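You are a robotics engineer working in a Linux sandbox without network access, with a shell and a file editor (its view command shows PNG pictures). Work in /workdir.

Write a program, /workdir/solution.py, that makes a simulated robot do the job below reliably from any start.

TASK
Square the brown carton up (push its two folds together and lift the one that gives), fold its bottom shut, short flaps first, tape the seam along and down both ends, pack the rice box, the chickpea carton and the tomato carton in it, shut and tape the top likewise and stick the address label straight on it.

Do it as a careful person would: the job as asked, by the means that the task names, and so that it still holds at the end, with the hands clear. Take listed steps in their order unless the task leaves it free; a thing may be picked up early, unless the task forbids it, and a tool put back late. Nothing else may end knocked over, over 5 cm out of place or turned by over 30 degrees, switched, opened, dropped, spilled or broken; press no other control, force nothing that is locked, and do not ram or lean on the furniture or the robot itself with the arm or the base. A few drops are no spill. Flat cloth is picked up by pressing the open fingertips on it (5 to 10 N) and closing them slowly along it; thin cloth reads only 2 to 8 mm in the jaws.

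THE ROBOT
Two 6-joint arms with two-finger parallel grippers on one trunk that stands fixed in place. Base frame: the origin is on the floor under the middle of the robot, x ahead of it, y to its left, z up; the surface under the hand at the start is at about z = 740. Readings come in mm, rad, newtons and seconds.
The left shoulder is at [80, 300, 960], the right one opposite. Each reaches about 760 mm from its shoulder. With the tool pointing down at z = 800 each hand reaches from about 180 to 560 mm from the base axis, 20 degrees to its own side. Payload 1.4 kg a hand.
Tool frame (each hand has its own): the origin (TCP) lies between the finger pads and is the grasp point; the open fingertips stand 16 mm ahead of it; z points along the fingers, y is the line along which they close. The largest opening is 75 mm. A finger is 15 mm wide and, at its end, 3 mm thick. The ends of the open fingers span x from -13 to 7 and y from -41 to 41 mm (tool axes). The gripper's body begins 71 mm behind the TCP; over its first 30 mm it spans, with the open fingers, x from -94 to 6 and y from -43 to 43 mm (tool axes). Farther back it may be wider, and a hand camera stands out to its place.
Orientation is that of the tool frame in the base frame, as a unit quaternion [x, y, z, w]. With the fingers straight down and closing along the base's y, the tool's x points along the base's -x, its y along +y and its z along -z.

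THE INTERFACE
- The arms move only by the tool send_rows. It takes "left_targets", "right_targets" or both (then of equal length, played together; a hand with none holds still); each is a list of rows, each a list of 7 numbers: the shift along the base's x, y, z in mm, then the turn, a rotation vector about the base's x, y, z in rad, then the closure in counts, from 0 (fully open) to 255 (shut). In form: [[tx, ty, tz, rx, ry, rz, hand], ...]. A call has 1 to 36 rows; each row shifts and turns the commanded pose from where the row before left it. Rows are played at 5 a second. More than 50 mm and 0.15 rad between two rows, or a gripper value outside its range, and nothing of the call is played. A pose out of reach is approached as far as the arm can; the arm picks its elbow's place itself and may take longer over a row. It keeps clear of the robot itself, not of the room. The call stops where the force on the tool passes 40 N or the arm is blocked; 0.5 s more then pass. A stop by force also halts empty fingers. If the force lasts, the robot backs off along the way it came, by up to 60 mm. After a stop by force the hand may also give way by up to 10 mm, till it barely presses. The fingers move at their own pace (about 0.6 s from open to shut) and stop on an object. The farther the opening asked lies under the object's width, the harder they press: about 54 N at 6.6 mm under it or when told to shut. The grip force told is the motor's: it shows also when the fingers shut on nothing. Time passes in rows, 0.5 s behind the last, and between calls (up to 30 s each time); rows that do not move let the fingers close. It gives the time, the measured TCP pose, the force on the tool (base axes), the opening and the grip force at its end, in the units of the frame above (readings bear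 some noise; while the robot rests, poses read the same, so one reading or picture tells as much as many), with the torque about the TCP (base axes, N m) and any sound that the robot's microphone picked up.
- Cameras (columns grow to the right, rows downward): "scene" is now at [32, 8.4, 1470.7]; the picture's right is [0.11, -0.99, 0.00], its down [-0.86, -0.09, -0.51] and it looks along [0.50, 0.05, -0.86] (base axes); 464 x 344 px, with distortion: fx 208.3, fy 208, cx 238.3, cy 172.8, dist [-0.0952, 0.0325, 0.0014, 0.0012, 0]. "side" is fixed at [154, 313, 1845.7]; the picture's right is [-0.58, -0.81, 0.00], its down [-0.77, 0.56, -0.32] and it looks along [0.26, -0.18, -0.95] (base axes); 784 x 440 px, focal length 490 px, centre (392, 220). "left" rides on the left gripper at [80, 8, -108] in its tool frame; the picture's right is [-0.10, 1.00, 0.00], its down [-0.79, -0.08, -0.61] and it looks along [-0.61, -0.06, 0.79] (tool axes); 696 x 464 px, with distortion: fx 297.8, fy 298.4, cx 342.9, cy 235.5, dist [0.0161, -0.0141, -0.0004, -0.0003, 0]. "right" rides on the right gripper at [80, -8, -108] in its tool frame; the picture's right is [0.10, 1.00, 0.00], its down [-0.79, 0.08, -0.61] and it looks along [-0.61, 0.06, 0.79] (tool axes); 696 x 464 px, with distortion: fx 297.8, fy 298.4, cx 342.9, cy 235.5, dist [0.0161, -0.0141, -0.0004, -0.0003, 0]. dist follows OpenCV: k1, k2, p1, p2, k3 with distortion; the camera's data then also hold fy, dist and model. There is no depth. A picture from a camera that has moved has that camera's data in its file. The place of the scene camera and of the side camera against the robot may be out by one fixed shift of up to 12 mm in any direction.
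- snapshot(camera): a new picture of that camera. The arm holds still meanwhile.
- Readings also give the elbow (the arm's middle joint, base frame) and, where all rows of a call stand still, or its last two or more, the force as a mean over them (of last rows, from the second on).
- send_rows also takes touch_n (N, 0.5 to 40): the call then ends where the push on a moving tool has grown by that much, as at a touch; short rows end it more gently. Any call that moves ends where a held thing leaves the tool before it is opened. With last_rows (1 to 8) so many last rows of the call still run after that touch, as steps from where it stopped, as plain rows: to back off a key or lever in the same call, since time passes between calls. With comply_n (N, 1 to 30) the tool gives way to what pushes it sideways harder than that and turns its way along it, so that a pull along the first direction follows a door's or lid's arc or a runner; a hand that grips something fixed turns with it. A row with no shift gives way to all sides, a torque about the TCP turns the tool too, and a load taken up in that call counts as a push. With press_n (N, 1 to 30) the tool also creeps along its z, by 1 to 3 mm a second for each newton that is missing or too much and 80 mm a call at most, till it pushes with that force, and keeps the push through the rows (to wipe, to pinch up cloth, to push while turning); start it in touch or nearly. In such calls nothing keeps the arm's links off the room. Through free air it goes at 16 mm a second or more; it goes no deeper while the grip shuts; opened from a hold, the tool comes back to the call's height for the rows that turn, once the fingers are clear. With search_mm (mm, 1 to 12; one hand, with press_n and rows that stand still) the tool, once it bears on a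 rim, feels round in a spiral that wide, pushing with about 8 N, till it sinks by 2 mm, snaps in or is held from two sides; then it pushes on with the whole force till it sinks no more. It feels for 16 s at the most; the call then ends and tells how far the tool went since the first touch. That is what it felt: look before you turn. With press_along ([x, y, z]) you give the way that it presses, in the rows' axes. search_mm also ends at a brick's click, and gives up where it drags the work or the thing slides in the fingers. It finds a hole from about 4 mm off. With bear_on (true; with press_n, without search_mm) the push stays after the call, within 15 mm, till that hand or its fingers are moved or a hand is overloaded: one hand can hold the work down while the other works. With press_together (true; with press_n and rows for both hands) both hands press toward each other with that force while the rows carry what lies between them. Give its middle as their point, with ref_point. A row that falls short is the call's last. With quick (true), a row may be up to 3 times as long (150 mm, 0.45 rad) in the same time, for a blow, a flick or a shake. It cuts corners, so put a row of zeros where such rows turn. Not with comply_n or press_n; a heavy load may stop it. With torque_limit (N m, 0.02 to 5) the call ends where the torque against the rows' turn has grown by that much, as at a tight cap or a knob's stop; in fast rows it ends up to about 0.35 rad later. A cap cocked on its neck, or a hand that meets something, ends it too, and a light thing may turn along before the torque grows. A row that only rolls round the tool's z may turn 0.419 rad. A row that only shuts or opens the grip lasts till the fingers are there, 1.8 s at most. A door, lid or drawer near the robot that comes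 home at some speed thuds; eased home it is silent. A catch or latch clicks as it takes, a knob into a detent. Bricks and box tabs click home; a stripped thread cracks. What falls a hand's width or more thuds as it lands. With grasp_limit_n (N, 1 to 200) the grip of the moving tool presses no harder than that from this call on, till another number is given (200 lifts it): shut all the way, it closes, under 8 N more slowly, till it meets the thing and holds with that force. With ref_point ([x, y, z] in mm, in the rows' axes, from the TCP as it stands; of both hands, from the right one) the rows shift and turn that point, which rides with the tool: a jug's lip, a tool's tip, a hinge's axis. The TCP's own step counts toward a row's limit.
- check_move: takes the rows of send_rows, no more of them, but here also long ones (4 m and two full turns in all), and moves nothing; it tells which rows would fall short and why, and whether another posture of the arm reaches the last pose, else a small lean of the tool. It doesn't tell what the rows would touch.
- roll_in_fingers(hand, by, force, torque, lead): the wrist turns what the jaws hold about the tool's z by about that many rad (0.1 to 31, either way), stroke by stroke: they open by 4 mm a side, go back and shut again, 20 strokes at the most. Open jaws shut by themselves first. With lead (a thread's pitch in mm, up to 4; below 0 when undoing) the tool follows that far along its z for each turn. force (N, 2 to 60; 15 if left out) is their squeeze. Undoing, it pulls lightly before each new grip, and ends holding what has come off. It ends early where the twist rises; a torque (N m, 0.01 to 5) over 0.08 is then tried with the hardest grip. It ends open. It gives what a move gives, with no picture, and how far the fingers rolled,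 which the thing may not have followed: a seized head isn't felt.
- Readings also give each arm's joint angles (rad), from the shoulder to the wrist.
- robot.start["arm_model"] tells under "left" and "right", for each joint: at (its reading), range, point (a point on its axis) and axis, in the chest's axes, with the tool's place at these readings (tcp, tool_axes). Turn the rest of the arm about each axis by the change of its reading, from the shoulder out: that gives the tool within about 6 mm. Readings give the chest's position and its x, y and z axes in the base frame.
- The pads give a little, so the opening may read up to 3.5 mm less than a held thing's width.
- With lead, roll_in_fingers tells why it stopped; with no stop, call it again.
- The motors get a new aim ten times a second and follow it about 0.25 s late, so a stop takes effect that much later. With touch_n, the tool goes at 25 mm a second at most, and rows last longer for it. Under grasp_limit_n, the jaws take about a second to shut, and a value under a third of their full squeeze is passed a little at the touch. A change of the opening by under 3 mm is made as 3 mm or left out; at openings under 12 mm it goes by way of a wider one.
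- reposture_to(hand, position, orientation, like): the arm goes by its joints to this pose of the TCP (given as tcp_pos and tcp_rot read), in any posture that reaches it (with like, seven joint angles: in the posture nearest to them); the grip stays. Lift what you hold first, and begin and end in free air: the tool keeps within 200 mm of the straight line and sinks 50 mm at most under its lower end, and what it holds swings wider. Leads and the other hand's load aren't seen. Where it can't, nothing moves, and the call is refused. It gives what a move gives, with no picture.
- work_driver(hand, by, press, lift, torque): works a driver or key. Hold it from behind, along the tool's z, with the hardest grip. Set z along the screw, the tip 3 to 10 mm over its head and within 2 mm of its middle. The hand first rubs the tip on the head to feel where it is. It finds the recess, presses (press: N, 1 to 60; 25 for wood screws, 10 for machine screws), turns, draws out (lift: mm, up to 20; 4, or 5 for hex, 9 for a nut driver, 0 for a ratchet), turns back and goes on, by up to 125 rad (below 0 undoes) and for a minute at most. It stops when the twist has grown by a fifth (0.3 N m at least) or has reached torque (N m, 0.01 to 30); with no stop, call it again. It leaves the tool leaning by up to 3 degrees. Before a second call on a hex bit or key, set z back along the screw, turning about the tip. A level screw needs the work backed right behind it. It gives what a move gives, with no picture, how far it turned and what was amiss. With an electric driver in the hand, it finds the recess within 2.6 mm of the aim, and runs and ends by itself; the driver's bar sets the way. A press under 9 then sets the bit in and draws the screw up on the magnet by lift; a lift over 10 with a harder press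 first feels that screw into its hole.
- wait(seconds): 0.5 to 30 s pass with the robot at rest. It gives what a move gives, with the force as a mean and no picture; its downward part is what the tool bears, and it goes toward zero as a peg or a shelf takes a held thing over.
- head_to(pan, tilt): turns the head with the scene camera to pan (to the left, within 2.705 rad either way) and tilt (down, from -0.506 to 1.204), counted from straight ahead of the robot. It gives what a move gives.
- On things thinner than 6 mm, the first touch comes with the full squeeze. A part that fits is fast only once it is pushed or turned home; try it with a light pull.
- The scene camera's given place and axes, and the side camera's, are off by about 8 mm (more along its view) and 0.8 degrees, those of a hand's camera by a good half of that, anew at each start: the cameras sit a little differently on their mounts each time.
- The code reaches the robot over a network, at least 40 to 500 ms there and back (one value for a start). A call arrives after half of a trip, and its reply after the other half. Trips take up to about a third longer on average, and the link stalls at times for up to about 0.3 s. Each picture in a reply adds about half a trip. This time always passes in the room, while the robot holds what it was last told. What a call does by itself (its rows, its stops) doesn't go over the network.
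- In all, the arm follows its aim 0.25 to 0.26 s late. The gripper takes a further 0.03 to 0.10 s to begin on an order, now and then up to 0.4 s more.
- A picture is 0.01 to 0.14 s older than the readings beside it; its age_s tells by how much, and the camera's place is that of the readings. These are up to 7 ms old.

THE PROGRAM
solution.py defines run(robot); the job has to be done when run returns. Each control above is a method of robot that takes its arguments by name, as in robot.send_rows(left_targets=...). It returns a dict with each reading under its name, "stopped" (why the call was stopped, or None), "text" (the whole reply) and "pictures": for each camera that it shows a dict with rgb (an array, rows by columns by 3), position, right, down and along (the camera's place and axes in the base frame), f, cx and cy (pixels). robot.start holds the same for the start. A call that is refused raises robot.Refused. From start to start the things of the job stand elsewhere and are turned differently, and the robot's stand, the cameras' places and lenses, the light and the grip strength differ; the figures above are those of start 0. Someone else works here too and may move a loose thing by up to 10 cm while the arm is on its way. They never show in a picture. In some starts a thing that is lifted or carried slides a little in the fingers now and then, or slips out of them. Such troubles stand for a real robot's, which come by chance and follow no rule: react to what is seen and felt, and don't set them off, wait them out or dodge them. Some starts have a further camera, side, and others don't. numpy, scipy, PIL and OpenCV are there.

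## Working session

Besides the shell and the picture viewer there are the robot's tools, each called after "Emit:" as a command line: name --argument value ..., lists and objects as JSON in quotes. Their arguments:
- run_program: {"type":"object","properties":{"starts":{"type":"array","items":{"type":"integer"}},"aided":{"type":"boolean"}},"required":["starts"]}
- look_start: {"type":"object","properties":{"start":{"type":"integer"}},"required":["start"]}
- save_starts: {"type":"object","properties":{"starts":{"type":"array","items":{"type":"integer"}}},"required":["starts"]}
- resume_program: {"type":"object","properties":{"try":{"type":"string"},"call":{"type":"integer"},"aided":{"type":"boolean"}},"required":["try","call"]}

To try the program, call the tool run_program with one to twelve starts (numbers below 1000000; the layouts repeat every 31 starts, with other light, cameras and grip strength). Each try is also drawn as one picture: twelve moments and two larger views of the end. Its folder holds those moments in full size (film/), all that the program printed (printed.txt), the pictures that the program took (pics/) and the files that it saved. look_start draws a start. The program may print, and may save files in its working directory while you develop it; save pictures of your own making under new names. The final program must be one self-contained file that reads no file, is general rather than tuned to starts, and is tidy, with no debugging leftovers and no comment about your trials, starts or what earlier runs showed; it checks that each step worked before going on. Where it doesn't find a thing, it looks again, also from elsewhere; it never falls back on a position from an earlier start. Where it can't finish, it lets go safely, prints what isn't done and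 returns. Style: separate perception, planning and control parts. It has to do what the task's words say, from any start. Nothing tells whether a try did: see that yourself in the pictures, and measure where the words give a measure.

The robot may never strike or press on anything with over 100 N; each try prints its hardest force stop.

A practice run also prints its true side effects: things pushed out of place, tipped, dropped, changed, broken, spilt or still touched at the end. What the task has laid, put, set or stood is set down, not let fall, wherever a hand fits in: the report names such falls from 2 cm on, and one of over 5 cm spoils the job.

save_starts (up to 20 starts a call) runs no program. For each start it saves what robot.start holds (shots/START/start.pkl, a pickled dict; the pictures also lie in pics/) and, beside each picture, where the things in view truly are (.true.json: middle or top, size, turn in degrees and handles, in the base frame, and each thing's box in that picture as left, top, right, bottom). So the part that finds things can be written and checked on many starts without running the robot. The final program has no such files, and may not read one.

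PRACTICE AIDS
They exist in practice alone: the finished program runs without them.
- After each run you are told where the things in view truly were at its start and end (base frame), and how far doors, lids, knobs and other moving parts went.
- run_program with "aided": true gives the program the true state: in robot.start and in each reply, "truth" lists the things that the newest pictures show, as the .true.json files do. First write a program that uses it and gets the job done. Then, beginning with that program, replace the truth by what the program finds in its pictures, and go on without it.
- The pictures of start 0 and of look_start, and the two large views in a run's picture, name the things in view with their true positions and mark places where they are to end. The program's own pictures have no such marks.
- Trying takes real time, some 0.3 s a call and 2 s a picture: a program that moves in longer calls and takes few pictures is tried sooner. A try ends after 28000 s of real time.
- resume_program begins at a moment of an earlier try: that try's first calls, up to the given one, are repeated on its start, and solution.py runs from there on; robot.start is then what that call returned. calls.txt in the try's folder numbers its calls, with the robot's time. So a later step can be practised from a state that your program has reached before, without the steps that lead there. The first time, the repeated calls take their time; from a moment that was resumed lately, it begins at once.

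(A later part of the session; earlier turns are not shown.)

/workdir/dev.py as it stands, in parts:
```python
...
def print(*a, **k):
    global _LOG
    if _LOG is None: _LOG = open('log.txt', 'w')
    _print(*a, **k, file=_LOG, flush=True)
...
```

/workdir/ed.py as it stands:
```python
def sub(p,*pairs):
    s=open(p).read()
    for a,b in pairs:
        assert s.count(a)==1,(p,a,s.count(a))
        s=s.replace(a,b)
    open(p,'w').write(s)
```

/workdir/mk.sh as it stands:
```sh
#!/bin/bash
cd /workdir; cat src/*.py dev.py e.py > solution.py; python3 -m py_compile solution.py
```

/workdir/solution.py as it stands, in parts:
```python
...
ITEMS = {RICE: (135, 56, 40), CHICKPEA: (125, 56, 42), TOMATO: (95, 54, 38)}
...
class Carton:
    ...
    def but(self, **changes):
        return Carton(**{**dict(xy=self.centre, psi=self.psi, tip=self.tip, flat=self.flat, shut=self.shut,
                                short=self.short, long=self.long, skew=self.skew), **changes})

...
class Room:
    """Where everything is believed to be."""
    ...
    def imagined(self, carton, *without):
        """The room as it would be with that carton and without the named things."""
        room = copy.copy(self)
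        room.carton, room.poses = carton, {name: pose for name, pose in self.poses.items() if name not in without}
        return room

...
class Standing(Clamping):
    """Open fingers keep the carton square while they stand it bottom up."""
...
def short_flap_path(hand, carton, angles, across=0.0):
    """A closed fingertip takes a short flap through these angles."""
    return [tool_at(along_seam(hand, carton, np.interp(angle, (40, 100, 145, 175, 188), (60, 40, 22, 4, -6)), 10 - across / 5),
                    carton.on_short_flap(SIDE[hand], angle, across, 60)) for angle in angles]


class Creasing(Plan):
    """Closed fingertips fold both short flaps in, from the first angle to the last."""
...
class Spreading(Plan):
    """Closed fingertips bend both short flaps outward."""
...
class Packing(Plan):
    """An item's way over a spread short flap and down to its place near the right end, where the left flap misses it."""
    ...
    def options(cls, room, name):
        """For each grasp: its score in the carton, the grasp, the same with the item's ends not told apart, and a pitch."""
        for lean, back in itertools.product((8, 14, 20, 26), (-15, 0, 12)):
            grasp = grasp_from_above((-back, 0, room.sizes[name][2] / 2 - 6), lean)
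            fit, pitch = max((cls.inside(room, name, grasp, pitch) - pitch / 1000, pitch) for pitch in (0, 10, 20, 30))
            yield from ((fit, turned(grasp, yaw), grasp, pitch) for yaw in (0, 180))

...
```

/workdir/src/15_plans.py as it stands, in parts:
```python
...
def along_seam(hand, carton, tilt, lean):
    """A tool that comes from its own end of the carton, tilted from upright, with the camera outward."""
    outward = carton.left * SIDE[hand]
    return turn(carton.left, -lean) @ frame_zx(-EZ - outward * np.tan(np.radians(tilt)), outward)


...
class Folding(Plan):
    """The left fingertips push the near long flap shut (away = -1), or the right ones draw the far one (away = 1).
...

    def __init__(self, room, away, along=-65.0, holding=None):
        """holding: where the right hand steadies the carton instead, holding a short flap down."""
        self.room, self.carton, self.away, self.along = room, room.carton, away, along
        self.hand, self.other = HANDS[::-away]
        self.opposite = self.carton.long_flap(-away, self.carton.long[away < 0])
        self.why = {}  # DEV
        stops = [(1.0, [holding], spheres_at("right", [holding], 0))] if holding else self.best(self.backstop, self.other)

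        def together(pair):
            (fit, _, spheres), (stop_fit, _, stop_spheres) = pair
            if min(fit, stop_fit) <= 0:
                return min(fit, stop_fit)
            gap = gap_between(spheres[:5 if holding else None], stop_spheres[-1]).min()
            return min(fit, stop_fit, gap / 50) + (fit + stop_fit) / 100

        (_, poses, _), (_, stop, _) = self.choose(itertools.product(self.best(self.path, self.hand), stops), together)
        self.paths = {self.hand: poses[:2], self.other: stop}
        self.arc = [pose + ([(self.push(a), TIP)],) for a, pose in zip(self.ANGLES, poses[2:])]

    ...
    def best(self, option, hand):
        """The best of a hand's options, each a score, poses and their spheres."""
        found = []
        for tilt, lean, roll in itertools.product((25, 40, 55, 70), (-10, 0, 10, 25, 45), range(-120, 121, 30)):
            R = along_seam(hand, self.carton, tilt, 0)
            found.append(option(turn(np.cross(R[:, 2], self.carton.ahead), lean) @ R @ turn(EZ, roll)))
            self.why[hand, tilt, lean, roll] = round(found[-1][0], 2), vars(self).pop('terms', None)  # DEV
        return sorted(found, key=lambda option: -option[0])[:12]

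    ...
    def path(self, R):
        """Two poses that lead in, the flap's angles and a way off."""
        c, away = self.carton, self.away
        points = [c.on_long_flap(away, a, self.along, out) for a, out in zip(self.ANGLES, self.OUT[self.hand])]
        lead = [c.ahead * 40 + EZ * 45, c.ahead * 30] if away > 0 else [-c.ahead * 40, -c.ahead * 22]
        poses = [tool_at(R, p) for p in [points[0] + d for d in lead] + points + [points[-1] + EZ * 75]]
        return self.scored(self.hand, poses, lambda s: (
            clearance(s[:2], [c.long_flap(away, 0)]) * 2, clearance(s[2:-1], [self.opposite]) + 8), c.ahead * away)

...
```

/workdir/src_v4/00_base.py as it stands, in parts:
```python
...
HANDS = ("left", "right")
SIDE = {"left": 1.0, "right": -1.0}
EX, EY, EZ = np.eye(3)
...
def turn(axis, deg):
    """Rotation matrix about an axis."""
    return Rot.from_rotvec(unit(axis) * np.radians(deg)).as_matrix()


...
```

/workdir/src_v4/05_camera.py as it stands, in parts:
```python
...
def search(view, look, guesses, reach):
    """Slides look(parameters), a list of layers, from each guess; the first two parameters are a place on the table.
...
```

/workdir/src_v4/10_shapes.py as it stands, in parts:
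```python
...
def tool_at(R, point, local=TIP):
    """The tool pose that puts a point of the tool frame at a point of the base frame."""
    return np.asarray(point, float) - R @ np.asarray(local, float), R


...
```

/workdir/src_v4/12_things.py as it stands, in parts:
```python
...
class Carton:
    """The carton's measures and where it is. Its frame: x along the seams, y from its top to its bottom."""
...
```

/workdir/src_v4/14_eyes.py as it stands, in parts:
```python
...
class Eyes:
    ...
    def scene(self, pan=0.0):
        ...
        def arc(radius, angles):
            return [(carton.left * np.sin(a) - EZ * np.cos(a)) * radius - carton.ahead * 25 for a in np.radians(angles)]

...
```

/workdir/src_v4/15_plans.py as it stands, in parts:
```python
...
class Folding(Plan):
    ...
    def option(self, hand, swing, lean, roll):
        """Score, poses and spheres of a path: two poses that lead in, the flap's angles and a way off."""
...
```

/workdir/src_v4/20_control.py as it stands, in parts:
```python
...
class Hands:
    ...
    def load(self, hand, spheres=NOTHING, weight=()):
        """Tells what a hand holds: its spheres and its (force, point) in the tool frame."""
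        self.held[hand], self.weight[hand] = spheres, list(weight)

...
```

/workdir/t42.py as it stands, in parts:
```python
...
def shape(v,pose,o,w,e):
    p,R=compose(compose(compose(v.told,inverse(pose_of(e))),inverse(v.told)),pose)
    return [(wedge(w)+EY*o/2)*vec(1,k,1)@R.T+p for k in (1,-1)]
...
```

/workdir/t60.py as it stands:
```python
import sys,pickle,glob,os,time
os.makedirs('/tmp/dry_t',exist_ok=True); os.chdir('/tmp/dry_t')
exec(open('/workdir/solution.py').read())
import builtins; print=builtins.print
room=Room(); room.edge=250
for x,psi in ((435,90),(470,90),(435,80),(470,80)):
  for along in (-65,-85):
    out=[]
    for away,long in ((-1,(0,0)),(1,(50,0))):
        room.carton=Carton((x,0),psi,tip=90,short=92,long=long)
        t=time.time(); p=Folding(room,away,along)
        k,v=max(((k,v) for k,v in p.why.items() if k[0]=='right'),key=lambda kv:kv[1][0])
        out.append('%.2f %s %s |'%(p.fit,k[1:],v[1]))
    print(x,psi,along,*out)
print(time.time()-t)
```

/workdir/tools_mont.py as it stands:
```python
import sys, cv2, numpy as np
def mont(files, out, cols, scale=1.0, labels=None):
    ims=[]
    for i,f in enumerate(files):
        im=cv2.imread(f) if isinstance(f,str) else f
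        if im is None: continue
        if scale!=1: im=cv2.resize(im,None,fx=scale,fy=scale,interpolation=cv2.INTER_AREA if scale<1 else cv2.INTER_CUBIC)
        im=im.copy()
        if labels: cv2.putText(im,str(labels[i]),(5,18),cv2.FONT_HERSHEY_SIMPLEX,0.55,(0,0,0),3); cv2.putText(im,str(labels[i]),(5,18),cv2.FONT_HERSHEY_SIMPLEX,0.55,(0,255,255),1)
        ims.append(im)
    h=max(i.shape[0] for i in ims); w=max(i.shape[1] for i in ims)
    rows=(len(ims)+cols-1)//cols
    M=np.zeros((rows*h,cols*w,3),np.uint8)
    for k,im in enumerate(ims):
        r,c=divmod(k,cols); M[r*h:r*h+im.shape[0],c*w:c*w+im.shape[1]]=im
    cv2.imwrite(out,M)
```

```bash
cd /workdir && cat > e1.py <<'EOF'
from ed import sub
sub('src/15_plans.py',
('''            R = along_seam(hand, self.carton, tilt, 0)
            found.append(option(turn(np.cross(R[:, 2], self.carton.ahead), lean) @ R @ turn(EZ, roll)))
''','''            R = along_seam(hand, self.carton, tilt, 0) @ turn(EX, SIDE[hand] * lean) @ turn(EZ, roll)
            found.append(option(R))
'''),
('''        """Two poses that lead in, the flap's angles and a way off."""''','''        """Two poses that lead in, the flap's angles and a way off. The tool rights itself as the flap goes down."""'''),
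('''        poses = [tool_at(R, p) for p in [points[0] + d for d in lead] + points + [points[-1] + EZ * 75]]
''','''        poses = [tool_at(turn(c.ahead, -away * angle / 4) @ R, p) for angle, p in zip(
            (0, 0, *self.ANGLES, 90), [points[0] + d for d in lead] + points + [points[-1] + EZ * 75])]
'''),
('along=-65.0, holding','along=-85.0, holding'))
EOF
python3 e1.py; ./mk.sh; cat >> t60.py <<'EOF'
c=Carton((435,0),90,tip=90)
for h in HANDS: print(h,(along_seam(h,c,50,0)@turn(EX,SIDE[h]*20))[:,2]*10)
p=Folding(room,1); print(p.arc[0][1][:,2]*10,p.arc[-1][1][:,2]*10)
p=Folding(room,-1); print(p.arc[0][1][:,2]*10,p.arc[-1][1][:,2]*10)
EOF
python3 t60.py
```

```text
435 90 -65 0.11 (70, -10, 120) [ 1.1  2.4 17.6 15.4 11.3] | 0.17 (70, -10, 60) [ 0.7  4.  29.5 12.7 27.2] |
435 90 -85 0.34 (70, -10, 30) [ 1.2 19.4 35.1 13.2  8.2] | 0.27 (70, -10, 30) [ 0.9 23.4 44.9  6.4 12.9] |
470 90 -65 -0.03 (55, -10, -60) None | -0.00 (55, -10, -60) None |
470 90 -85 0.32 (70, -10, -30) [ 1.2 23.5 29.1  7.9  8.1] | -0.02 (70, -10, 30) None |
435 80 -65 0.53 (70, 0, 120) [ 1.1 12.8 18.9 21.2 17.3] | 0.74 (70, 0, 30) [ 1.1 29.2 34.5 18.  24.6] |
435 80 -85 0.56 (70, -10, 120) [ 1.3 48.6 37.  34.4 13.8] | 0.81 (70, 0, 30) [ 1.1 28.  41.1 21.8 26.2] |
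470 80 -65 0.41 (70, -10, 120) [ 1.4 10.1 17.6 15.4 11.3] | 0.27 (70, 0, 0) [ 0.7 19.9 45.9  6.5 12.4] |
470 80 -85 0.46 (70, -10, 120) [ 1.3 13.6 37.  34.4 13.8] | 0.55 (70, 0, 0) [ 0.7 20.5 48.  13.6 21. ] |
0.33467984199523926
left [-3.4 -7.2 -6. ]
right [-3.4  7.2 -6. ]
[ 1.6  9.3 -3.4] [ 1.3  7.3 -6.8]
[ 0.3 -8.2 -5.6] [ 0.8 -5.5 -8.3]
```

```bash
cd /workdir && sed -i 's/@ turn(EX, SIDE\[hand\] \* lean) @ turn(EZ, roll)/@ turn(EX, -SIDE[hand] * lean) @ turn(EZ, roll)/' src/15_plans.py && ./mk.sh && python3 t60.py
```

```text
435 90 -65 0.20 (70, 25, 90) [ 1.7 37.1 12.2  4.6  7.7] | 0.26 (40, 25, 60) [ 0.5 33.3 49.4  6.2 15.8] |
435 90 -85 0.56 (70, 25, 60) [ 1.7 39.8 31.8 18.2 14.8] | 0.42 (55, 25, 90) [ 1.6 30.6 41.7 10.  17.9] |
470 90 -65 0.10 (70, 25, 90) [ 1.7  2.1 12.2  4.6  7.7] | -0.00 (55, 10, -60) None |
470 90 -85 0.33 (55, 45, 120) [ 1.9 41.8 17.8 10.  15.4] | -0.01 (25, 45, -60) None |
435 80 -65 0.53 (70, 0, 120) [ 1.1 12.8 18.9 21.2 17.3] | 0.74 (70, 0, 30) [ 1.1 29.2 34.5 18.  24.6] |
435 80 -85 0.57 (70, 10, 120) [ 1.3 48.6 37.  34.4 13.8] | 0.82 (70, 0, 30) [ 1.1 28.  41.1 21.8 26.2] |
470 80 -65 0.42 (70, 10, 120) [ 1.4 10.1 17.6 15.4 11.3] | 0.27 (70, 0, 0) [ 0.7 19.9 45.9  6.5 12.4] |
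470 80 -85 0.56 (70, 25, 60) [ 2.1 39.9 31.8 18.2 14.8] | 0.56 (70, 0, 0) [ 0.7 20.5 48.  13.6 21. ] |
0.47603273391723633
left [-3.4 -7.2 -6. ]
right [-3.4  7.2 -6. ]
[ 1.6  9.3 -3.4] [ 1.3  7.3 -6.8]
[ 6.4 -4.2 -6.4] [ 6.9 -1.5 -7.1]
```

```bash
cd /workdir && cat > t62.py <<'EOF'
import sys,pickle,glob,os,time
os.makedirs('/tmp/dry_t',exist_ok=True); os.chdir('/tmp/dry_t')
exec(open('/workdir/solution.py').read())
import builtins; print=builtins.print
room=Room()
for edge,xy,psi in ((228,(472,0),90),(228,(440,0),90),(300,(472,0),90),(378,(472,0),90),(270,(420,25),95),(270,(440,55),100)):
    room.edge=edge
    side=Carton(xy,psi,skew=18); o=''
    for g in (90,85,80,75):
        st=side.but(xy=(min(xy[0],max(435,edge+92)),xy[1]),tip=90,psi=g)
        r=room.imagined(st.but(short=92))
        o+=' | %d: %.2f %.2f %.2f %.2f'%(g,Standing(room.imagined(side),st).fit,Creasing(room.imagined(st),(-22,90,174,188)).fit,Folding(r,-1).fit,Folding(room.imagined(st.but(short=92,long=(50,0))),1).fit)
    print(edge,xy,psi,o)
for edge in (228,300,378):
  room.edge=edge
  for xy,psi in (((450,0),90),((465,10),95),((435,-10),85)):
    c=Carton(xy,psi,tip=270,shut=1,short=92); hold=short_flap_path("right", c, [97], 28)[0]
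    print(edge,xy,psi,'near',*['%.2f'%Folding(room.imagined(c),-1,a,hold).fit for a in (-25,0,20)],'far',*['%.2f'%Folding(room.imagined(c.but(long=(50,0))),1,a).fit for a in (-25,-55,-85)])
EOF
python3 t62.py
```

```text
228 (472, 0) 90  | 90: 0.44 1.00 0.56 0.36 | 85: 0.19 1.00 0.56 0.42 | 80: -0.41 1.00 0.57 0.72 | 75: -1.89 -0.15 0.82 0.82
228 (440, 0) 90  | 90: 0.43 1.00 0.56 0.36 | 85: 0.16 1.00 0.56 0.42 | 80: -0.41 1.00 0.57 0.72 | 75: -1.89 -0.15 0.82 0.82
300 (472, 0) 90  | 90: 0.44 1.00 0.57 0.72 | 85: 0.19 1.00 0.82 0.72 | 80: -0.41 1.00 0.82 0.82 | 75: -1.89 -0.15 0.93 0.88
378 (472, 0) 90  | 90: 0.35 1.00 0.57 0.42 | 85: 0.07 1.00 0.57 0.72 | 80: -1.30 0.50 0.82 0.72 | 75: -2.90 -1.05 0.82 0.82
270 (420, 25) 95  | 90: 0.34 1.00 0.57 0.72 | 85: -0.19 1.00 0.82 0.72 | 80: -1.35 0.58 0.82 0.82 | 75: -2.48 -0.46 0.93 0.93
270 (440, 55) 100  | 90: 0.01 1.00 0.57 0.72 | 85: -1.15 0.66 0.57 0.72 | 80: -2.20 -0.31 0.82 0.82 | 75: -3.31 -1.38 0.93 0.93
228 (450, 0) 90 near 0.80 1.00 1.00 far -0.00 -0.01 -0.01
228 (465, 10) 95 near 0.89 1.00 1.00 far -0.01 -0.06 -0.06
228 (435, -10) 85 near 0.89 1.00 1.00 far 0.44 0.44 0.44
300 (450, 0) 90 near 0.80 1.00 1.00 far 0.72 0.72 0.72
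300 (465, 10) 95 near 0.89 1.00 1.00 far 0.18 0.26 0.42
300 (435, -10) 85 near 0.89 1.00 1.00 far 0.82 0.80 0.82
378 (450, 0) 90 near 0.80 1.00 1.00 far 0.72 0.72 0.72
378 (465, 10) 95 near 0.89 1.00 1.00 far 0.18 0.26 0.42
378 (435, -10) 85 near 0.89 1.00 1.00 far 0.82 0.80 0.82
```

```bash
cd /workdir && ls shots/1/pics shots/10/pics; python3 - <<'EOF'
import cv2,numpy as np,glob
ims=[cv2.resize(cv2.imread(glob.glob(f'/workdir/shots/{i}/pics/*scene.png')[0]),(464,344)) for i in (1,10,16)]
cv2.imwrite('/workdir/v/a.png',np.hstack(ims))
EOF
```

```text
shots/1/pics:
000_left.json
000_left.png
000_left.true.json
000_right.json
000_right.png
000_right.true.json
000_scene.json
000_scene.png
000_scene.true.json
000_side.json
000_side.png
000_side.true.json

shots/10/pics:
000_left.json
000_left.png
000_left.true.json
000_right.json
000_right.png
000_right.true.json
000_scene.json
000_scene.png
000_scene.true.json
000_side.json
000_side.png
000_side.true.json
```

View /workdir/v/a.png

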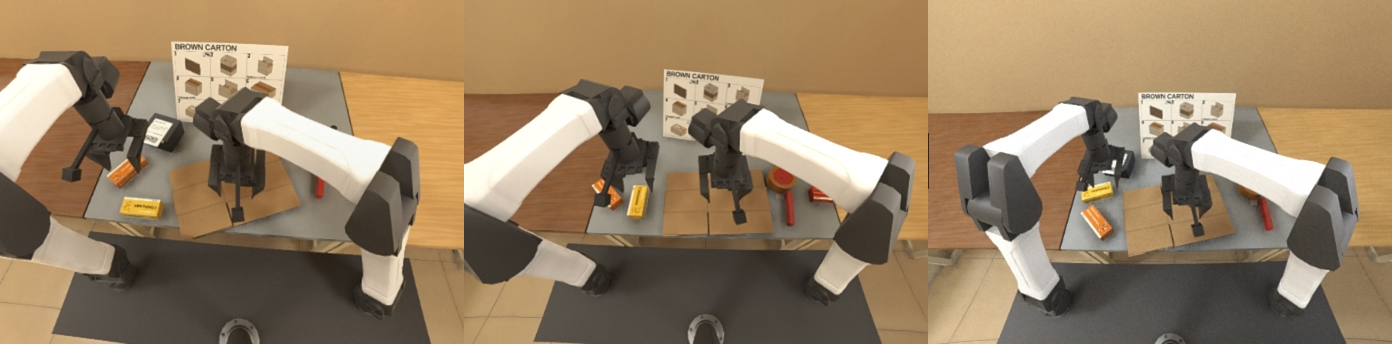

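```bash
cd /workdir && cat > t62.py <<'EOF'
import sys,pickle,glob,os,time
os.makedirs('/tmp/dry_t',exist_ok=True); os.chdir('/tmp/dry_t')
exec(open('/workdir/solution.py').read())
import builtins; print=builtins.print
room=Room()
for edge in (228,260):
  room.edge=edge
  for xy,psi in (((450,0),90),((435,0),90),((420,0),90),((405,0),90),((420,0),95),((435,0),85),((420,0),85)):
    c=Carton(xy,psi,tip=270,shut=1,short=92); hold=short_flap_path("right", c, [97], 28)[0]
    r=room.imagined(c.but(short=-38))
    print(edge,xy,psi,'spread %.2f'%Spreading(r).fit,'pack',*['%.2f'%max(o[0] for o in Packing.options(r,n)) for n in ITEMS],'crease %.2f'%Creasing(r, np.linspace(-65, 85, 9), 28).fit,'near',*['%.2f'%Folding(room.imagined(c),-1,a,hold).fit for a in (-25,)],'far',*['%.2f'%Folding(room.imagined(c.but(long=(50,0))),1,a).fit for a in (-55,-85)])
EOF
python3 t62.py
```

```text
228 (450, 0) 90 spread 1.00 pack 0.97 0.89 0.96 crease 1.00 near 0.80 far -0.01 -0.01
228 (435, 0) 90 spread 1.00 pack 1.00 1.00 0.99 crease 1.00 near 0.83 far 0.44 0.44
228 (420, 0) 90 spread 1.00 pack 1.00 1.00 1.00 crease 1.00 near 0.89 far 0.44 0.44
228 (405, 0) 90 spread 1.00 pack 1.00 1.00 1.00 crease 1.00 near 0.89 far 0.58 0.58
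228 (420, 0) 95 spread 1.00 pack 1.00 1.00 0.89 crease 1.00 near 0.83 far 0.44 0.44
228 (435, 0) 85 spread 1.00 pack 0.81 0.88 0.99 crease 1.00 near 0.89 far 0.44 0.44
228 (420, 0) 85 spread 1.00 pack 0.93 0.90 1.00 crease 1.00 near 0.89 far 0.58 0.65
260 (450, 0) 90 spread 1.00 pack 0.97 0.89 0.96 crease 1.00 near 0.80 far 0.38 0.44
260 (435, 0) 90 spread 1.00 pack 1.00 1.00 0.99 crease 1.00 near 0.83 far 0.45 0.44
260 (420, 0) 90 spread 1.00 pack 1.00 1.00 1.00 crease 1.00 near 0.89 far 0.72 0.72
260 (405, 0) 90 spread 1.00 pack 1.00 1.00 1.00 crease 1.00 near 0.89 far 0.71 0.71
260 (420, 0) 95 spread 1.00 pack 1.00 1.00 0.89 crease 1.00 near 0.83 far 0.44 0.44
260 (435, 0) 85 spread 1.00 pack 0.81 0.88 0.99 crease 1.00 near 0.89 far 0.72 0.72
260 (420, 0) 85 spread 1.00 pack 0.93 0.90 1.00 crease 1.00 near 0.89 far 0.72 0.82
```

```bash
cd /workdir && awk '/^=== MARK/{k=$5} k==13' runs/063_start148/log.txt | grep -v picture | sed -n 18,48p | cut -c1-200; echo; awk '/^=== MARK/{k=$5} k==6' runs/063_start148/log.txt | grep -E "roller|ROLLER|heard" | sed -E 's/.*heard/heard/' | cut -c1-110 | tr '\n' '|' | sed -E 's/ +/ /g'
```

```text
314 t678.5 | r [406 -684 759] e[0.8 -0.9 2.3] r[0 0 0] F[0 0 0] o60.5 
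315 t680.3 | r [406 -684 759] e[1.4 -1.  2.3] r[0 0 0] F[-1 1 0] o21.8 
316 t681.7 | r [414 -680 836] e[-6.4 -4.2 -5.7] r[-1 2 0] F[-2 3 -5] o21.8 
317 t682.8 | r [407 -671 837] e[-5.4 -4.4 -5.3] r[-1 2 0] F[3 -3 -4] o21.8 
318 t684.2 | r [407 -672 784] e[-8.3 -2.6 -4.3] r[-2 2 0] F[0 0 -4] o21.8 
319 t686.0 | r [401 -675 761] e[0. 0. 0.] r[0 0 0] F[0 2 0] o21.8 TOUCH1r
   rests -4.999995852978941
320 t687.8 | r [401 -675 761] e[-0.4 1.1 -0.9] r[0 0 0] F[0 -1 0] o59.8 
321 t689.0 | r [399 -675 841] e[1.2 1. -0.9] r[0 0 0] F[1 -2 0] o59.8 
322 t693.7 | r [230 -520 990] e[-1.5 -0.2 1. ] r[0 0 0] F[1 -1 1] o59.8 
   saw tape [ 466 -624   30] [0.85] ERR [ 5.  -0.2 -0. ] 1
   C=0 tip 270 [ 463.2 -113.6] 96.8  (50.0, 50.0) (4610 0.77 0.95) ERR [5.7 2. ] -0.1 miss 2 btf=52 rtf=88 rw=88
    plan Taking 0.59
325 t700.4 | r [435 -661 839] e[1. -1.2 0.6] r[0 0 0] F[2 -1 0] o59.8 
   saw tape [ 456 -619   32] [0.55, 0.8] ERR [-5.   4.7 -2.2] 3
327 t701.8 | r [427 -657 810] e[-0.4 1.4 -2.2] r[0 1 -1] F[1 -1 1] o59.8 
   saw tape [ 456 -619   32] [0.57, 0.79] ERR [-4.9  4.7 -3.5] 3
329 t703.7 | r [427 -657 761] e[-0. -1.2 2. ] r[0 0 0] F[-2 1 1] o59.8 
330 t705.7 | r [427 -657 761] e[0.8 -1.7 2. ] r[0 0 0] F[0 1 2] o21.8 
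331 t707.4 | r [433 -655 836] e[-5.8 -3.8 -5.4] r[-1 2 0] F[2 -3 -4] o21.8 
    plan Taping 0.81
332 t715.0 | r [507 -416 1006] e[-1.8 -0.6 -14.9] r[1 4 0] F[1 0 -5] o21.8 
333 t716.4 | r [507 -416 964] e[-4.4  1.9 -17.2] r[1 3 0] F[0 0 -2] o21.8 
     roller [-209.9   -0.3  -74.8] off [-4.  0. 10.]
334 t718.9 | r [503 -413 910] e[0. 0. 0.] r[0 0 0] F[1 0 -1] o21.8 TOUCH1r
     roller [-203.1   -1.2 -108.1] off [-4.  0. 10.]
     ROLLER seen [-200.1    3.3  -92.5] 1.14 true [-198.1    6.4  -90.6] carton off [-0.8 -5.5] 0.1
336 t721.3 | r [499 -386 1034] e[-1.9  0.6 -13. ] r[-1 3 0] F[1 0 -5] o21.8 
     roller [-186.8    3.1   12.5] off [-4.  -4.5 -5.6]
337 t726.6 | l [456 -51 934] e[-0.  0.2 1.4] r[0 0 0] F[0 1 -1] o74.6 
338 t730.0 | l [441 -33 834] e[18.6 -19.  22.2] r[-6 -5 -1] F[-2 2 15] o74.2 

 roller [-209.2 -0.2 -156.7] off [-4. 0. 10.]| roller [-211.1 4.3 -190.8] off [-4. 0. 10.]| ROLLER seen [-211.1 7.3 -175.8] 0.78 true [-206.1 13.8 -174.2] carton off [-1.3 -5.6] -0.3| roller [-180.9 0. 10.1] off [-4. -3. -5.1]| roller [-157.8 0.3 -0.6] off [-4. -3. -5.1]| ROLLER seen [-153.3 -2.7 -0.6] 1.03 true [-153.9 5.6 -1.3] carton off [-1.3 -5.6] -0.3| roller [-157.8 -0.1 -59.2] off [-4. 0. -5.1]| roller [-137.2 3.7 -59.9] off [-4. 0. -5.1]| roller [-125.7 -2.4 -58.1] off [-11.7 0. -5.1]|heard: rip, rip| roller [-134. -0.9 -12.7] off [-2. 0. -5.1]|heard: rip| roller [-118.5 0.1 11.7] off [-2. 0. -5.1]| ROLLER seen [-118.5 6.1 12. ] 1.24 true [-114.4 11.9 13.7] carton off [-1. -8.1] -0.3|heard: rip, rip| roller [-46. 3.4 14.7] off [-2. -6. -5.4]|heard: rip| roller [-34.2 7.7 17.5] off [-2. -6. -5.4]| ROLLER seen [-37.2 12.2 12. ] 1.18 true [-34.4 12.4 13.9] carton off [-1.4 -4.6] -0.3|heard: rip| roller [ 9.4 -1.3 13.2] off [ -2. -10.5 0.1]| ROLLER seen [ 6.4 -2.8 12. ]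 1.29 true [ 7.3 -1.1 13.1] carton off [-1.3 -5.6] -0.3|heard: rip| roller [57.5 -4.9 12.9] off [-2. -9. 1.4]| ROLLER seen [53. -1.9 12. ] 1.35 true [53.7 -1.5 13.1] carton off [-1.3 -5.6] -0.3|heard: rip| roller [107.2 -4.2 10.5] off [ -2. -12. 2.3]| ROLLER seen [102.7 -2.7 12. ] 1.29 true [102.9 -4.4 13.2] carton off [-1.3 -5.7] -0.4|heard: rip| roller [115.1 -2.4 10.1] off [ -2. -13.5 0.8]| roller [147.6 -1.3 -21.6] off [ -2. -13.5 0.8]|heard: rip| roller [137.5 3.8 -22.5] off [ -2. -13.5 0.8]| roller [129.1 -8.5 -21.5] off [ 6.1 -13.5 0.8]|heard: rip| roller [129.1 -7.3 -53.4] off [ -0.4 -13.5 0.8]| roller [145.5 -3.1 -60.9] off [ -0.4 -13.5 0.8]|heard: snap| roller [194.5 -2.1 66.9] off [ -0.4 -13.5 0.8]|
```

```bash
cd /workdir && awk '/^=== MARK/{k=$5} k==13' runs/063_start148/log.txt | grep -v picture | sed -n 49,70p | cut -c1-200; ls runs/063_start148/ | grep -E "p3[3-5]" | tr '\n' ' '; cat show.py
```

```text
339 t731.2 | r [496 -363 1025] e[-2.2  0.7 -14.7] r[-1 3 0] F[0 0 -3] o21.8 
     roller [-163.     3.     1.9] off [-4.  -4.5 -5.6]
     ROLLER seen [-158.5   -0.     1.9] 0.91 true [-159.     4.1    1. ] carton off [-0.8 -5.1] 0.1
341 t733.2 | r [499 -363 965] e[-1.9 -0.1 -13.5] r[-1 3 0] F[0 0 -3] o21.8 
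     roller [-164.2    4.   -57.6] off [-4.  -1.5 -5.6]
342 t735.0 | r [496 -335 966] e[-1.8 -1.3 -15.4] r[-1 3 0] F[1 -1 -5] o21.8 
     roller [-137.6    4.7  -58.7] off [-4.  -1.5 -5.6]
343 t736.5 | r [491 -325 956] e[2.5 -18.2 -6.8] r[-7 0 -4] F[1 -4 -4] o21.8 heard: rip
     roller [-125.5   -1.   -54.1] off [-12.1  -1.5  -5.6]
344 t740.3 | r [490 -315 1006] e[2.9 -21.  -7.6] r[-9 0 -5] F[0 -6 -5] o21.8 heard: snap, rip, rip
     roller [-133.7    1.4   -8.2] off [-2.2 -1.5 -5.6]
345 t745.5 | r [488 -321 999] e[-3.  -4.4 -11.1] r[-2 2 0] F[0 0 -4] o21.8 
     roller [-138.7  -25.7  -24.4] off [-2.2 -1.5 -5.6]
     ROLLER seen [-126.7  -40.7   12. ] 0.97 true [-134.5  -16.7  -26.7] carton off [-0.8 -5.1] 0.1
347 t750.9 | r [485 -190 976] e[-3.8 -34.4 -12.1] r[-13  2 -5] F[2 -10 -4] o22.1 heard: snap, rip
     roller [-127.2  -43.7  -23.9] off [ -2.2  13.5 -42. ]
   peek [-0.8 -5.1] 0.1 tilt 90 bbf=90 btf=90 bw=92 fbf=90 ftf=84 lbf=89 ltf=90 lw=88 rtf=90
349 t752.7 | l [456 -52 916] e[0.4 0.2 -1.8] r[0 0 0] F[-1 0 -1] o74.6 
350 t757.8 | l [230 520 990] e[0.7 0.6 1.1] r[1 0 0] F[0 1 1] o74.6 
351 t761.8 | r [469 -11 934] e[-1. -10.6 -2.2] r[-3 1 -2] F[0 -5 -1] o21.8 heard: snap
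     roller [-39.3 -10.5  -6.1] off [ -2.2  13.5 -42. ]
     ROLLER seen [-28.8 -13.5  12. ] 1.21 true [-218.1   16.8  -52. ] carton off [172.3   3.9] 0.2
p335_scene.jpg p335_scene.pkl p340_scene.jpg p340_scene.pkl p346_scene.jpg p346_scene.pkl p348_scene.jpg p348_scene.pkl p352_scene.jpg p352_scene.pkl p355_scene.jpg p355_scene.pkl p358_scene.jpg p358_scene.pkl import sys,glob,os,re
from tools_mont import *
# usage: show.py run cols scale pattern...
run=sys.argv[1]
d=sorted(glob.glob('/workdir/runs/*'),key=lambda s:s)[-1] if run=='last' else glob.glob('/workdir/runs/%s*'%run)[0]
cols=int(sys.argv[2]); sc=float(sys.argv[3]); fs=[]
for p in sys.argv[4:]:
    if p.isdigit(): fs+=sorted(glob.glob(d+'/p%03d_*.jpg'%int(p)))
    elif re.fullmatch(r'\d+-\d+',p):
        a,b=map(int,p.split('-')); fs+=[f for f in sorted(glob.glob(d+'/p*_*.jpg')) if a<=int(os.path.basename(f)[1:4])<=b]
    else: fs+=sorted(glob.glob(d+'/'+p))
mont(fs,'/workdir/v/a.png',cols,sc,[os.path.basename(f)[:-4] for f in fs]); print(d,len(fs))
```

```bash
cd /workdir && grep -n -B9 -A9 "Dropped" runs/063_start144/log.txt | cut -c1-220 | head -40; grep -l -E "Dropped|left the tool" runs/*/log.txt
```

```text
21-  8 picture left
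22-   saw chic [427 207 -17] [0.85, 0.98] ERR [ 2.6 -2.4  3.7] 0
23- 9 t 16.6 | l [427 207 826] e[1. 0.4 1.2] r[0 0 0] F[0 0 1] o75.0 
24- 10 picture left
25-   saw chic [427 205 -17] [0.79, 0.96] ERR [ 3.  -4.   2.6] 0
26- 11 t 18.8 | l [427 205 777] e[-0.7 -0.1 -0.2] r[0 0 0] F[0 1 0] o75.0 
27- 12 t 22.1 | l [427 205 777] e[-0.6 -0.6 -0.4] r[0 0 0] F[-1 -1 1] o56.1 
28- 13 t 23.4 | l [429 205 848] e[-0.9 -0.4 -3.5] r[0 1 0] F[2 0 -4] o56.1 
29- 14 t 25.1 | l [496 289 868] e[0. 0. 0.] r[0 0 0] F[2 0 0] o44.3 stopped in row 4 (left hand): the held thing left the tool; the commanded pose is now the measured one
30:!!! Dropped('the left hand lost what it held')
31- 15 t 27.0 | l [493 293 922] e[-0.2 -0.6 -0.1] r[0 0 0] F[-2 1 0] o17.4 
32- 16 t 30.4 | l [230 520 990] e[0.5 -0.3 -0.5] r[0 0 0] F[1 2 1] o0.0 
33- 17 picture scene
34-   saw chic [465 232 -16] [0.82] ERR [ 6.4  0.  -0. ] 1
35-    plan Workplace 0.57
36-   workplace [472. -25.  90.]
37-    plan Moving 1.0
38- 18 t 36.3 | l [465 232 849] e[-0.3 0.2 0.9] r[0 0 0] F[-2 0 0] o75.0 
39- 19 picture left
--
218-144 t322.5 | r [502 -411 919] e[0. 0. 0.] r[0 0 0] F[1 -1 0] o21.8 TOUCH1r
219-     roller [-201.7    3.5 -182.2] off [-4.  0. 10.]
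220-145 picture scene
221-     ROLLER seen [-192.7    6.5 -175.8] 0.56 true [-196.9    6.6 -174.7] carton off [ 4.  -1.5] -0.2
222-146 t326.0 | r [497 -385 1128] e[-1.7 -0.8 -13.4] r[-1 3 0] F[0 1 -6] o21.8 
223-     roller [-187.7    3.1   12.9] off [-4.  -3.   3.5]
224-147 t331.4 | l [456 -50 1018] e[0.2 0.9 0.5] r[0 0 0] F[-1 0 1] o74.8 
225-148 t335.0 | l [443 -33 917] e[21.5 -17.4 26.7] r[-5 -7 -2] F[-2 3 19] o74.8 
226-149 t336.8 | r [495 -363 1122] e[0. 0. 0.] r[0 0 0] F[-1 0 0] o0.0 heard: thud ; stopped in row 3 (right hand): the held thing left the tool; the commanded pose is now the measured one
227:!!! Dropped('the right hand lost what it held')
228-150 t339.0 | l [470 -42 1001] e[22. -17.1 26.5] r[-5 -7 -2] F[-2 1 -1] o74.8 
229-151 t340.3 | r [475 -365 1155] e[1. -0.2 -0.7] r[0 0 0] F[2 0 0] o0.0 
230-152 t345.8 | l [230 520 990] e[0.1 0.4 -0.2] r[0 0 0] F[1 0 0] o74.8 
231-153 t350.6 | r [230 -520 990] e[-1.4 0.  0.6] r[0 0 0] F[0 0 -1] o0.0 
232-154 picture scene
233-   saw tape [ 588 -533   86] [0.52] ERR [-3.5  6.8 -0. ] 2
234-155 picture scene
235-   saw tape [ 589 -533   86] [0.52] ERR [-3.5  6.7 -0. ] 2
236-!!! Failure('no free place for the tape gun')
runs/053_start20/log.txt
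runs/054_start20/log.txt
runs/056_start109/log.txt
runs/056_start93/log.txt
runs/056_start95/log.txt
runs/063_start144/log.txt
```

```bash
cd /workdir && python3 - <<'EOF'
import pickle,cv2,numpy as np
ims=[]
for f in ('runs/063_start144/p154_scene.pkl',):
    d=pickle.load(open(f,'rb')); print(d['truth'].get('red tape gun'))
    ims.append(cv2.resize(d['pic']['rgb'][40:260,240:464,::-1],None,fx=2.5,fy=2.5,interpolation=cv2.INTER_CUBIC))
import glob
d=pickle.load(open(sorted(glob.glob('runs/063_start144/p0*_scene.pkl'))[0],'rb')); print(d['truth'].get('red tape gun'))
ims.append(cv2.resize(d['pic']['rgb'][40:260,240:464,::-1],None,fx=2.5,fy=2.5,interpolation=cv2.INTER_CUBIC))
cv2.imwrite('v/a.png',np.hstack(ims))
EOF
for r in 053_start20 054_start20 056_start109 056_start93 056_start95; do echo $r; grep -h -E "left the tool|Dropped" runs/$r/log.txt | cut -c1-150; done
```

```text
{'name': 'red tape gun', 'centre': [592.0, -540.0, 769.0], 'size': [307.0, 125.0, 58.0], 'yaw': 84.0, 'tilt': 0, 'foot_top_z': [740.0, 798.0], 'handles': [[599.0, -635.0, 769.0]]}
{'name': 'red tape gun', 'centre': [556.0, -405.0, 769.0], 'size': [307.0, 125.0, 58.0], 'yaw': 7.0, 'tilt': 0, 'foot_top_z': [740.0, 798.0], 'handles': [[465.0, -433.0, 769.0]]}
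053_start20
338 t661.8 | r [573 -459 1030] e[0. 0. 0.] r[0 0 0] F[-2 1 -1] o0.0 heard: thud ; stopped in row 25 (right hand): the held thing left the tool; the co
054_start20
359 t687.9 | l [600 221 866] e[0. 0. 0.] r[0 0 0] F[0 0 1] o0.2 stopped in row 4 (left hand): the held thing left the tool; the commanded pose is now 
056_start109
144 t324.9 | r [536 -568 880] e[0. 0. 0.] r[0 0 0] F[-2 0 0] o0.0 heard: thud ; stopped in row 33 (right hand): the held thing left the tool; the comm
!!! Dropped('the right hand lost what it held')
056_start93
 15 t 26.1 | r [418 -386 841] e[0. 0. 0.] r[0 0 0] F[1 0 -1] o46.8 stopped in row 3 (right hand): the held thing left the tool; the commanded pose is 
!!! Dropped('the right hand lost what it held')
056_start95
124 t263.7 | r [572 -429 944] e[0. 0. 0.] r[0 0 0] F[1 -2 -1] o0.0 stopped in row 24 (right hand): the held thing left the tool; the commanded pose is
!!! Dropped('the right hand lost what it held')
```

View /workdir/v/a.png

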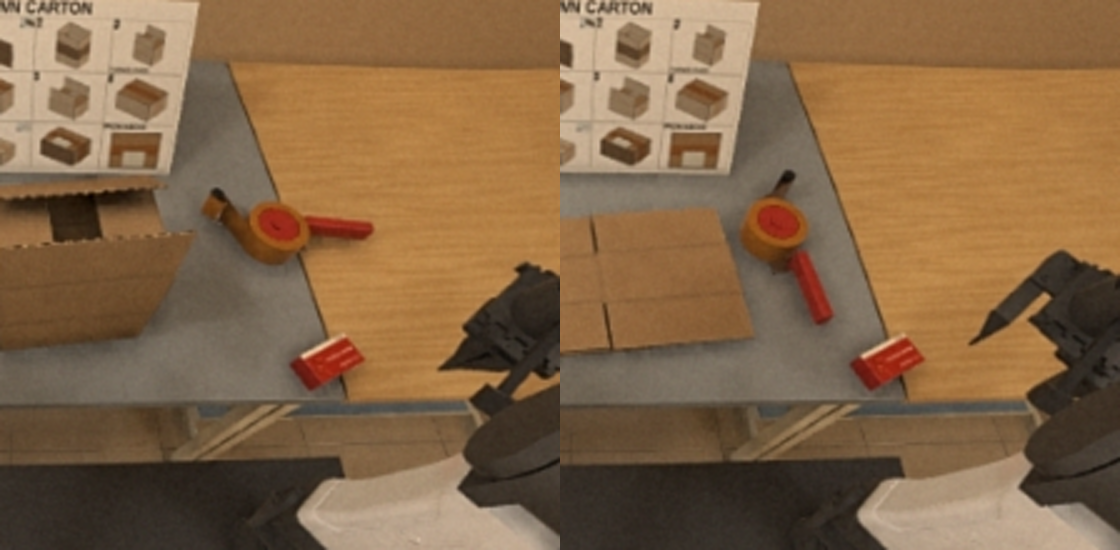

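```bash
cd /workdir && ls runs/056_start109 | grep -v -E "^p[0-9]|state" | head; python3 - <<'EOF'
import pickle,glob,re
for run,n in (('053_start20',338),('056_start109',144),('056_start95',124),('056_start93',15),('054_start20',359)):
    fs=[f for f in sorted(glob.glob(f'runs/{run}/p*_*.pkl')) if int(re.search(r'/p(\d+)',f)[1])>n]
    for f in fs[:3]:
        d=pickle.load(open(f,'rb')); T=d['truth']
        print(f,[(k,t['centre'],t.get('yaw'),t.get('tilt')) for k,t in T.items() if 'gun' in k or 'tomato' in k]); break
EOF
tail -5 runs/056_start109/printed.txt | cut -c1-400; ls runs/056_start109/film | tail -3
```

```text
calls.txt
film
film.png
log.txt
pics
printed.txt
reads.pkl
solution.py
runs/053_start20/p345_scene.pkl [('tomato carton', [465.0, -103.0, 808.0], -77.0, 2)]
runs/056_start109/p146_scene.pkl [('tomato carton', [357.0, -562.0, 759.0], 72.0, 0)]
runs/056_start95/p126_scene.pkl [('tomato carton', [382.0, -418.0, 759.0], -45.0, 0)]
runs/056_start93/p017_scene.pkl [('tomato carton', [415.0, -388.0, 759.0], 105.0, 0)]
runs/054_start20/p360_side.pkl [('tomato carton', [465.0, -103.0, 808.0], -77.0, 2), ('red tape gun', [488.0, -600.0, 769.0], 21.0, 0)]
09_342s.png
10_365s.png
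11_399s.png
```

```bash
cd /workdir && python3 - <<'EOF'
import cv2,numpy as np,glob
ims=[]
for f in ('runs/056_start109/p146_scene.jpg','runs/056_start95/p126_scene.jpg','runs/053_start20/p345_scene.jpg'):
    im=cv2.imread(f); h,w=im.shape[:2]; ims.append(cv2.resize(im[int(h*.1):int(h*.75),w//2-20:],(480,440)))
cv2.imwrite('v/a.png',np.hstack(ims))
EOF
grep -B5 -A3 "left the tool" runs/056_start109/log.txt runs/056_start95/log.txt -h | cut -c1-140
```

```text
     roller [137.7  -9.2   3.8] off [ -6.7 -15.6 -27.7]
141 t305.5 | l [520 -84 974] e[2.1 2. -3.4] r[0 0 0] F[-1 0 0] o0.8 
142 t311.5 | l [230 520 990] e[-1.9 -1.4 2. ] r[0 0 0] F[1 1 1] o0.8 
143 t314.5 | r [400 145 1169] e[-0.8 -1.7 -9.4] r[-3 0 0] F[0 3 -3] o21.8 
     roller [188.7  -0.5  73.9] off [ -6.7 -15.6 -27.7]
144 t324.9 | r [536 -568 880] e[0. 0. 0.] r[0 0 0] F[-2 0 0] o0.0 heard: thud ; stopped in row 33 (right hand): the held thing left the tool
!!! Dropped('the right hand lost what it held')
145 t330.5 | r [230 -520 990] e[1.1 -0.2 -2.4] r[0 0 0] F[1 -1 0] o0.0 
146 picture scene
--
121 t256.1 | r [435 -592 764] e[0.3 -0.7 -0. ] r[0 0 0] F[0 0 3] o21.9 
122 t257.7 | r [441 -589 839] e[-7.3 -1.7 -6.7] r[-1 2 0] F[1 -2 -5] o21.9 
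123 picture scene
   NOT SEEN carton
    plan Taping 0.59
124 t263.7 | r [572 -429 944] e[0. 0. 0.] r[0 0 0] F[1 -2 -1] o0.0 stopped in row 24 (right hand): the held thing left the tool; the command
!!! Dropped('the right hand lost what it held')
125 t267.1 | r [230 -520 990] e[0.2 0.7 -0.4] r[0 0 0] F[-1 0 0] o0.0 
126 picture scene
```

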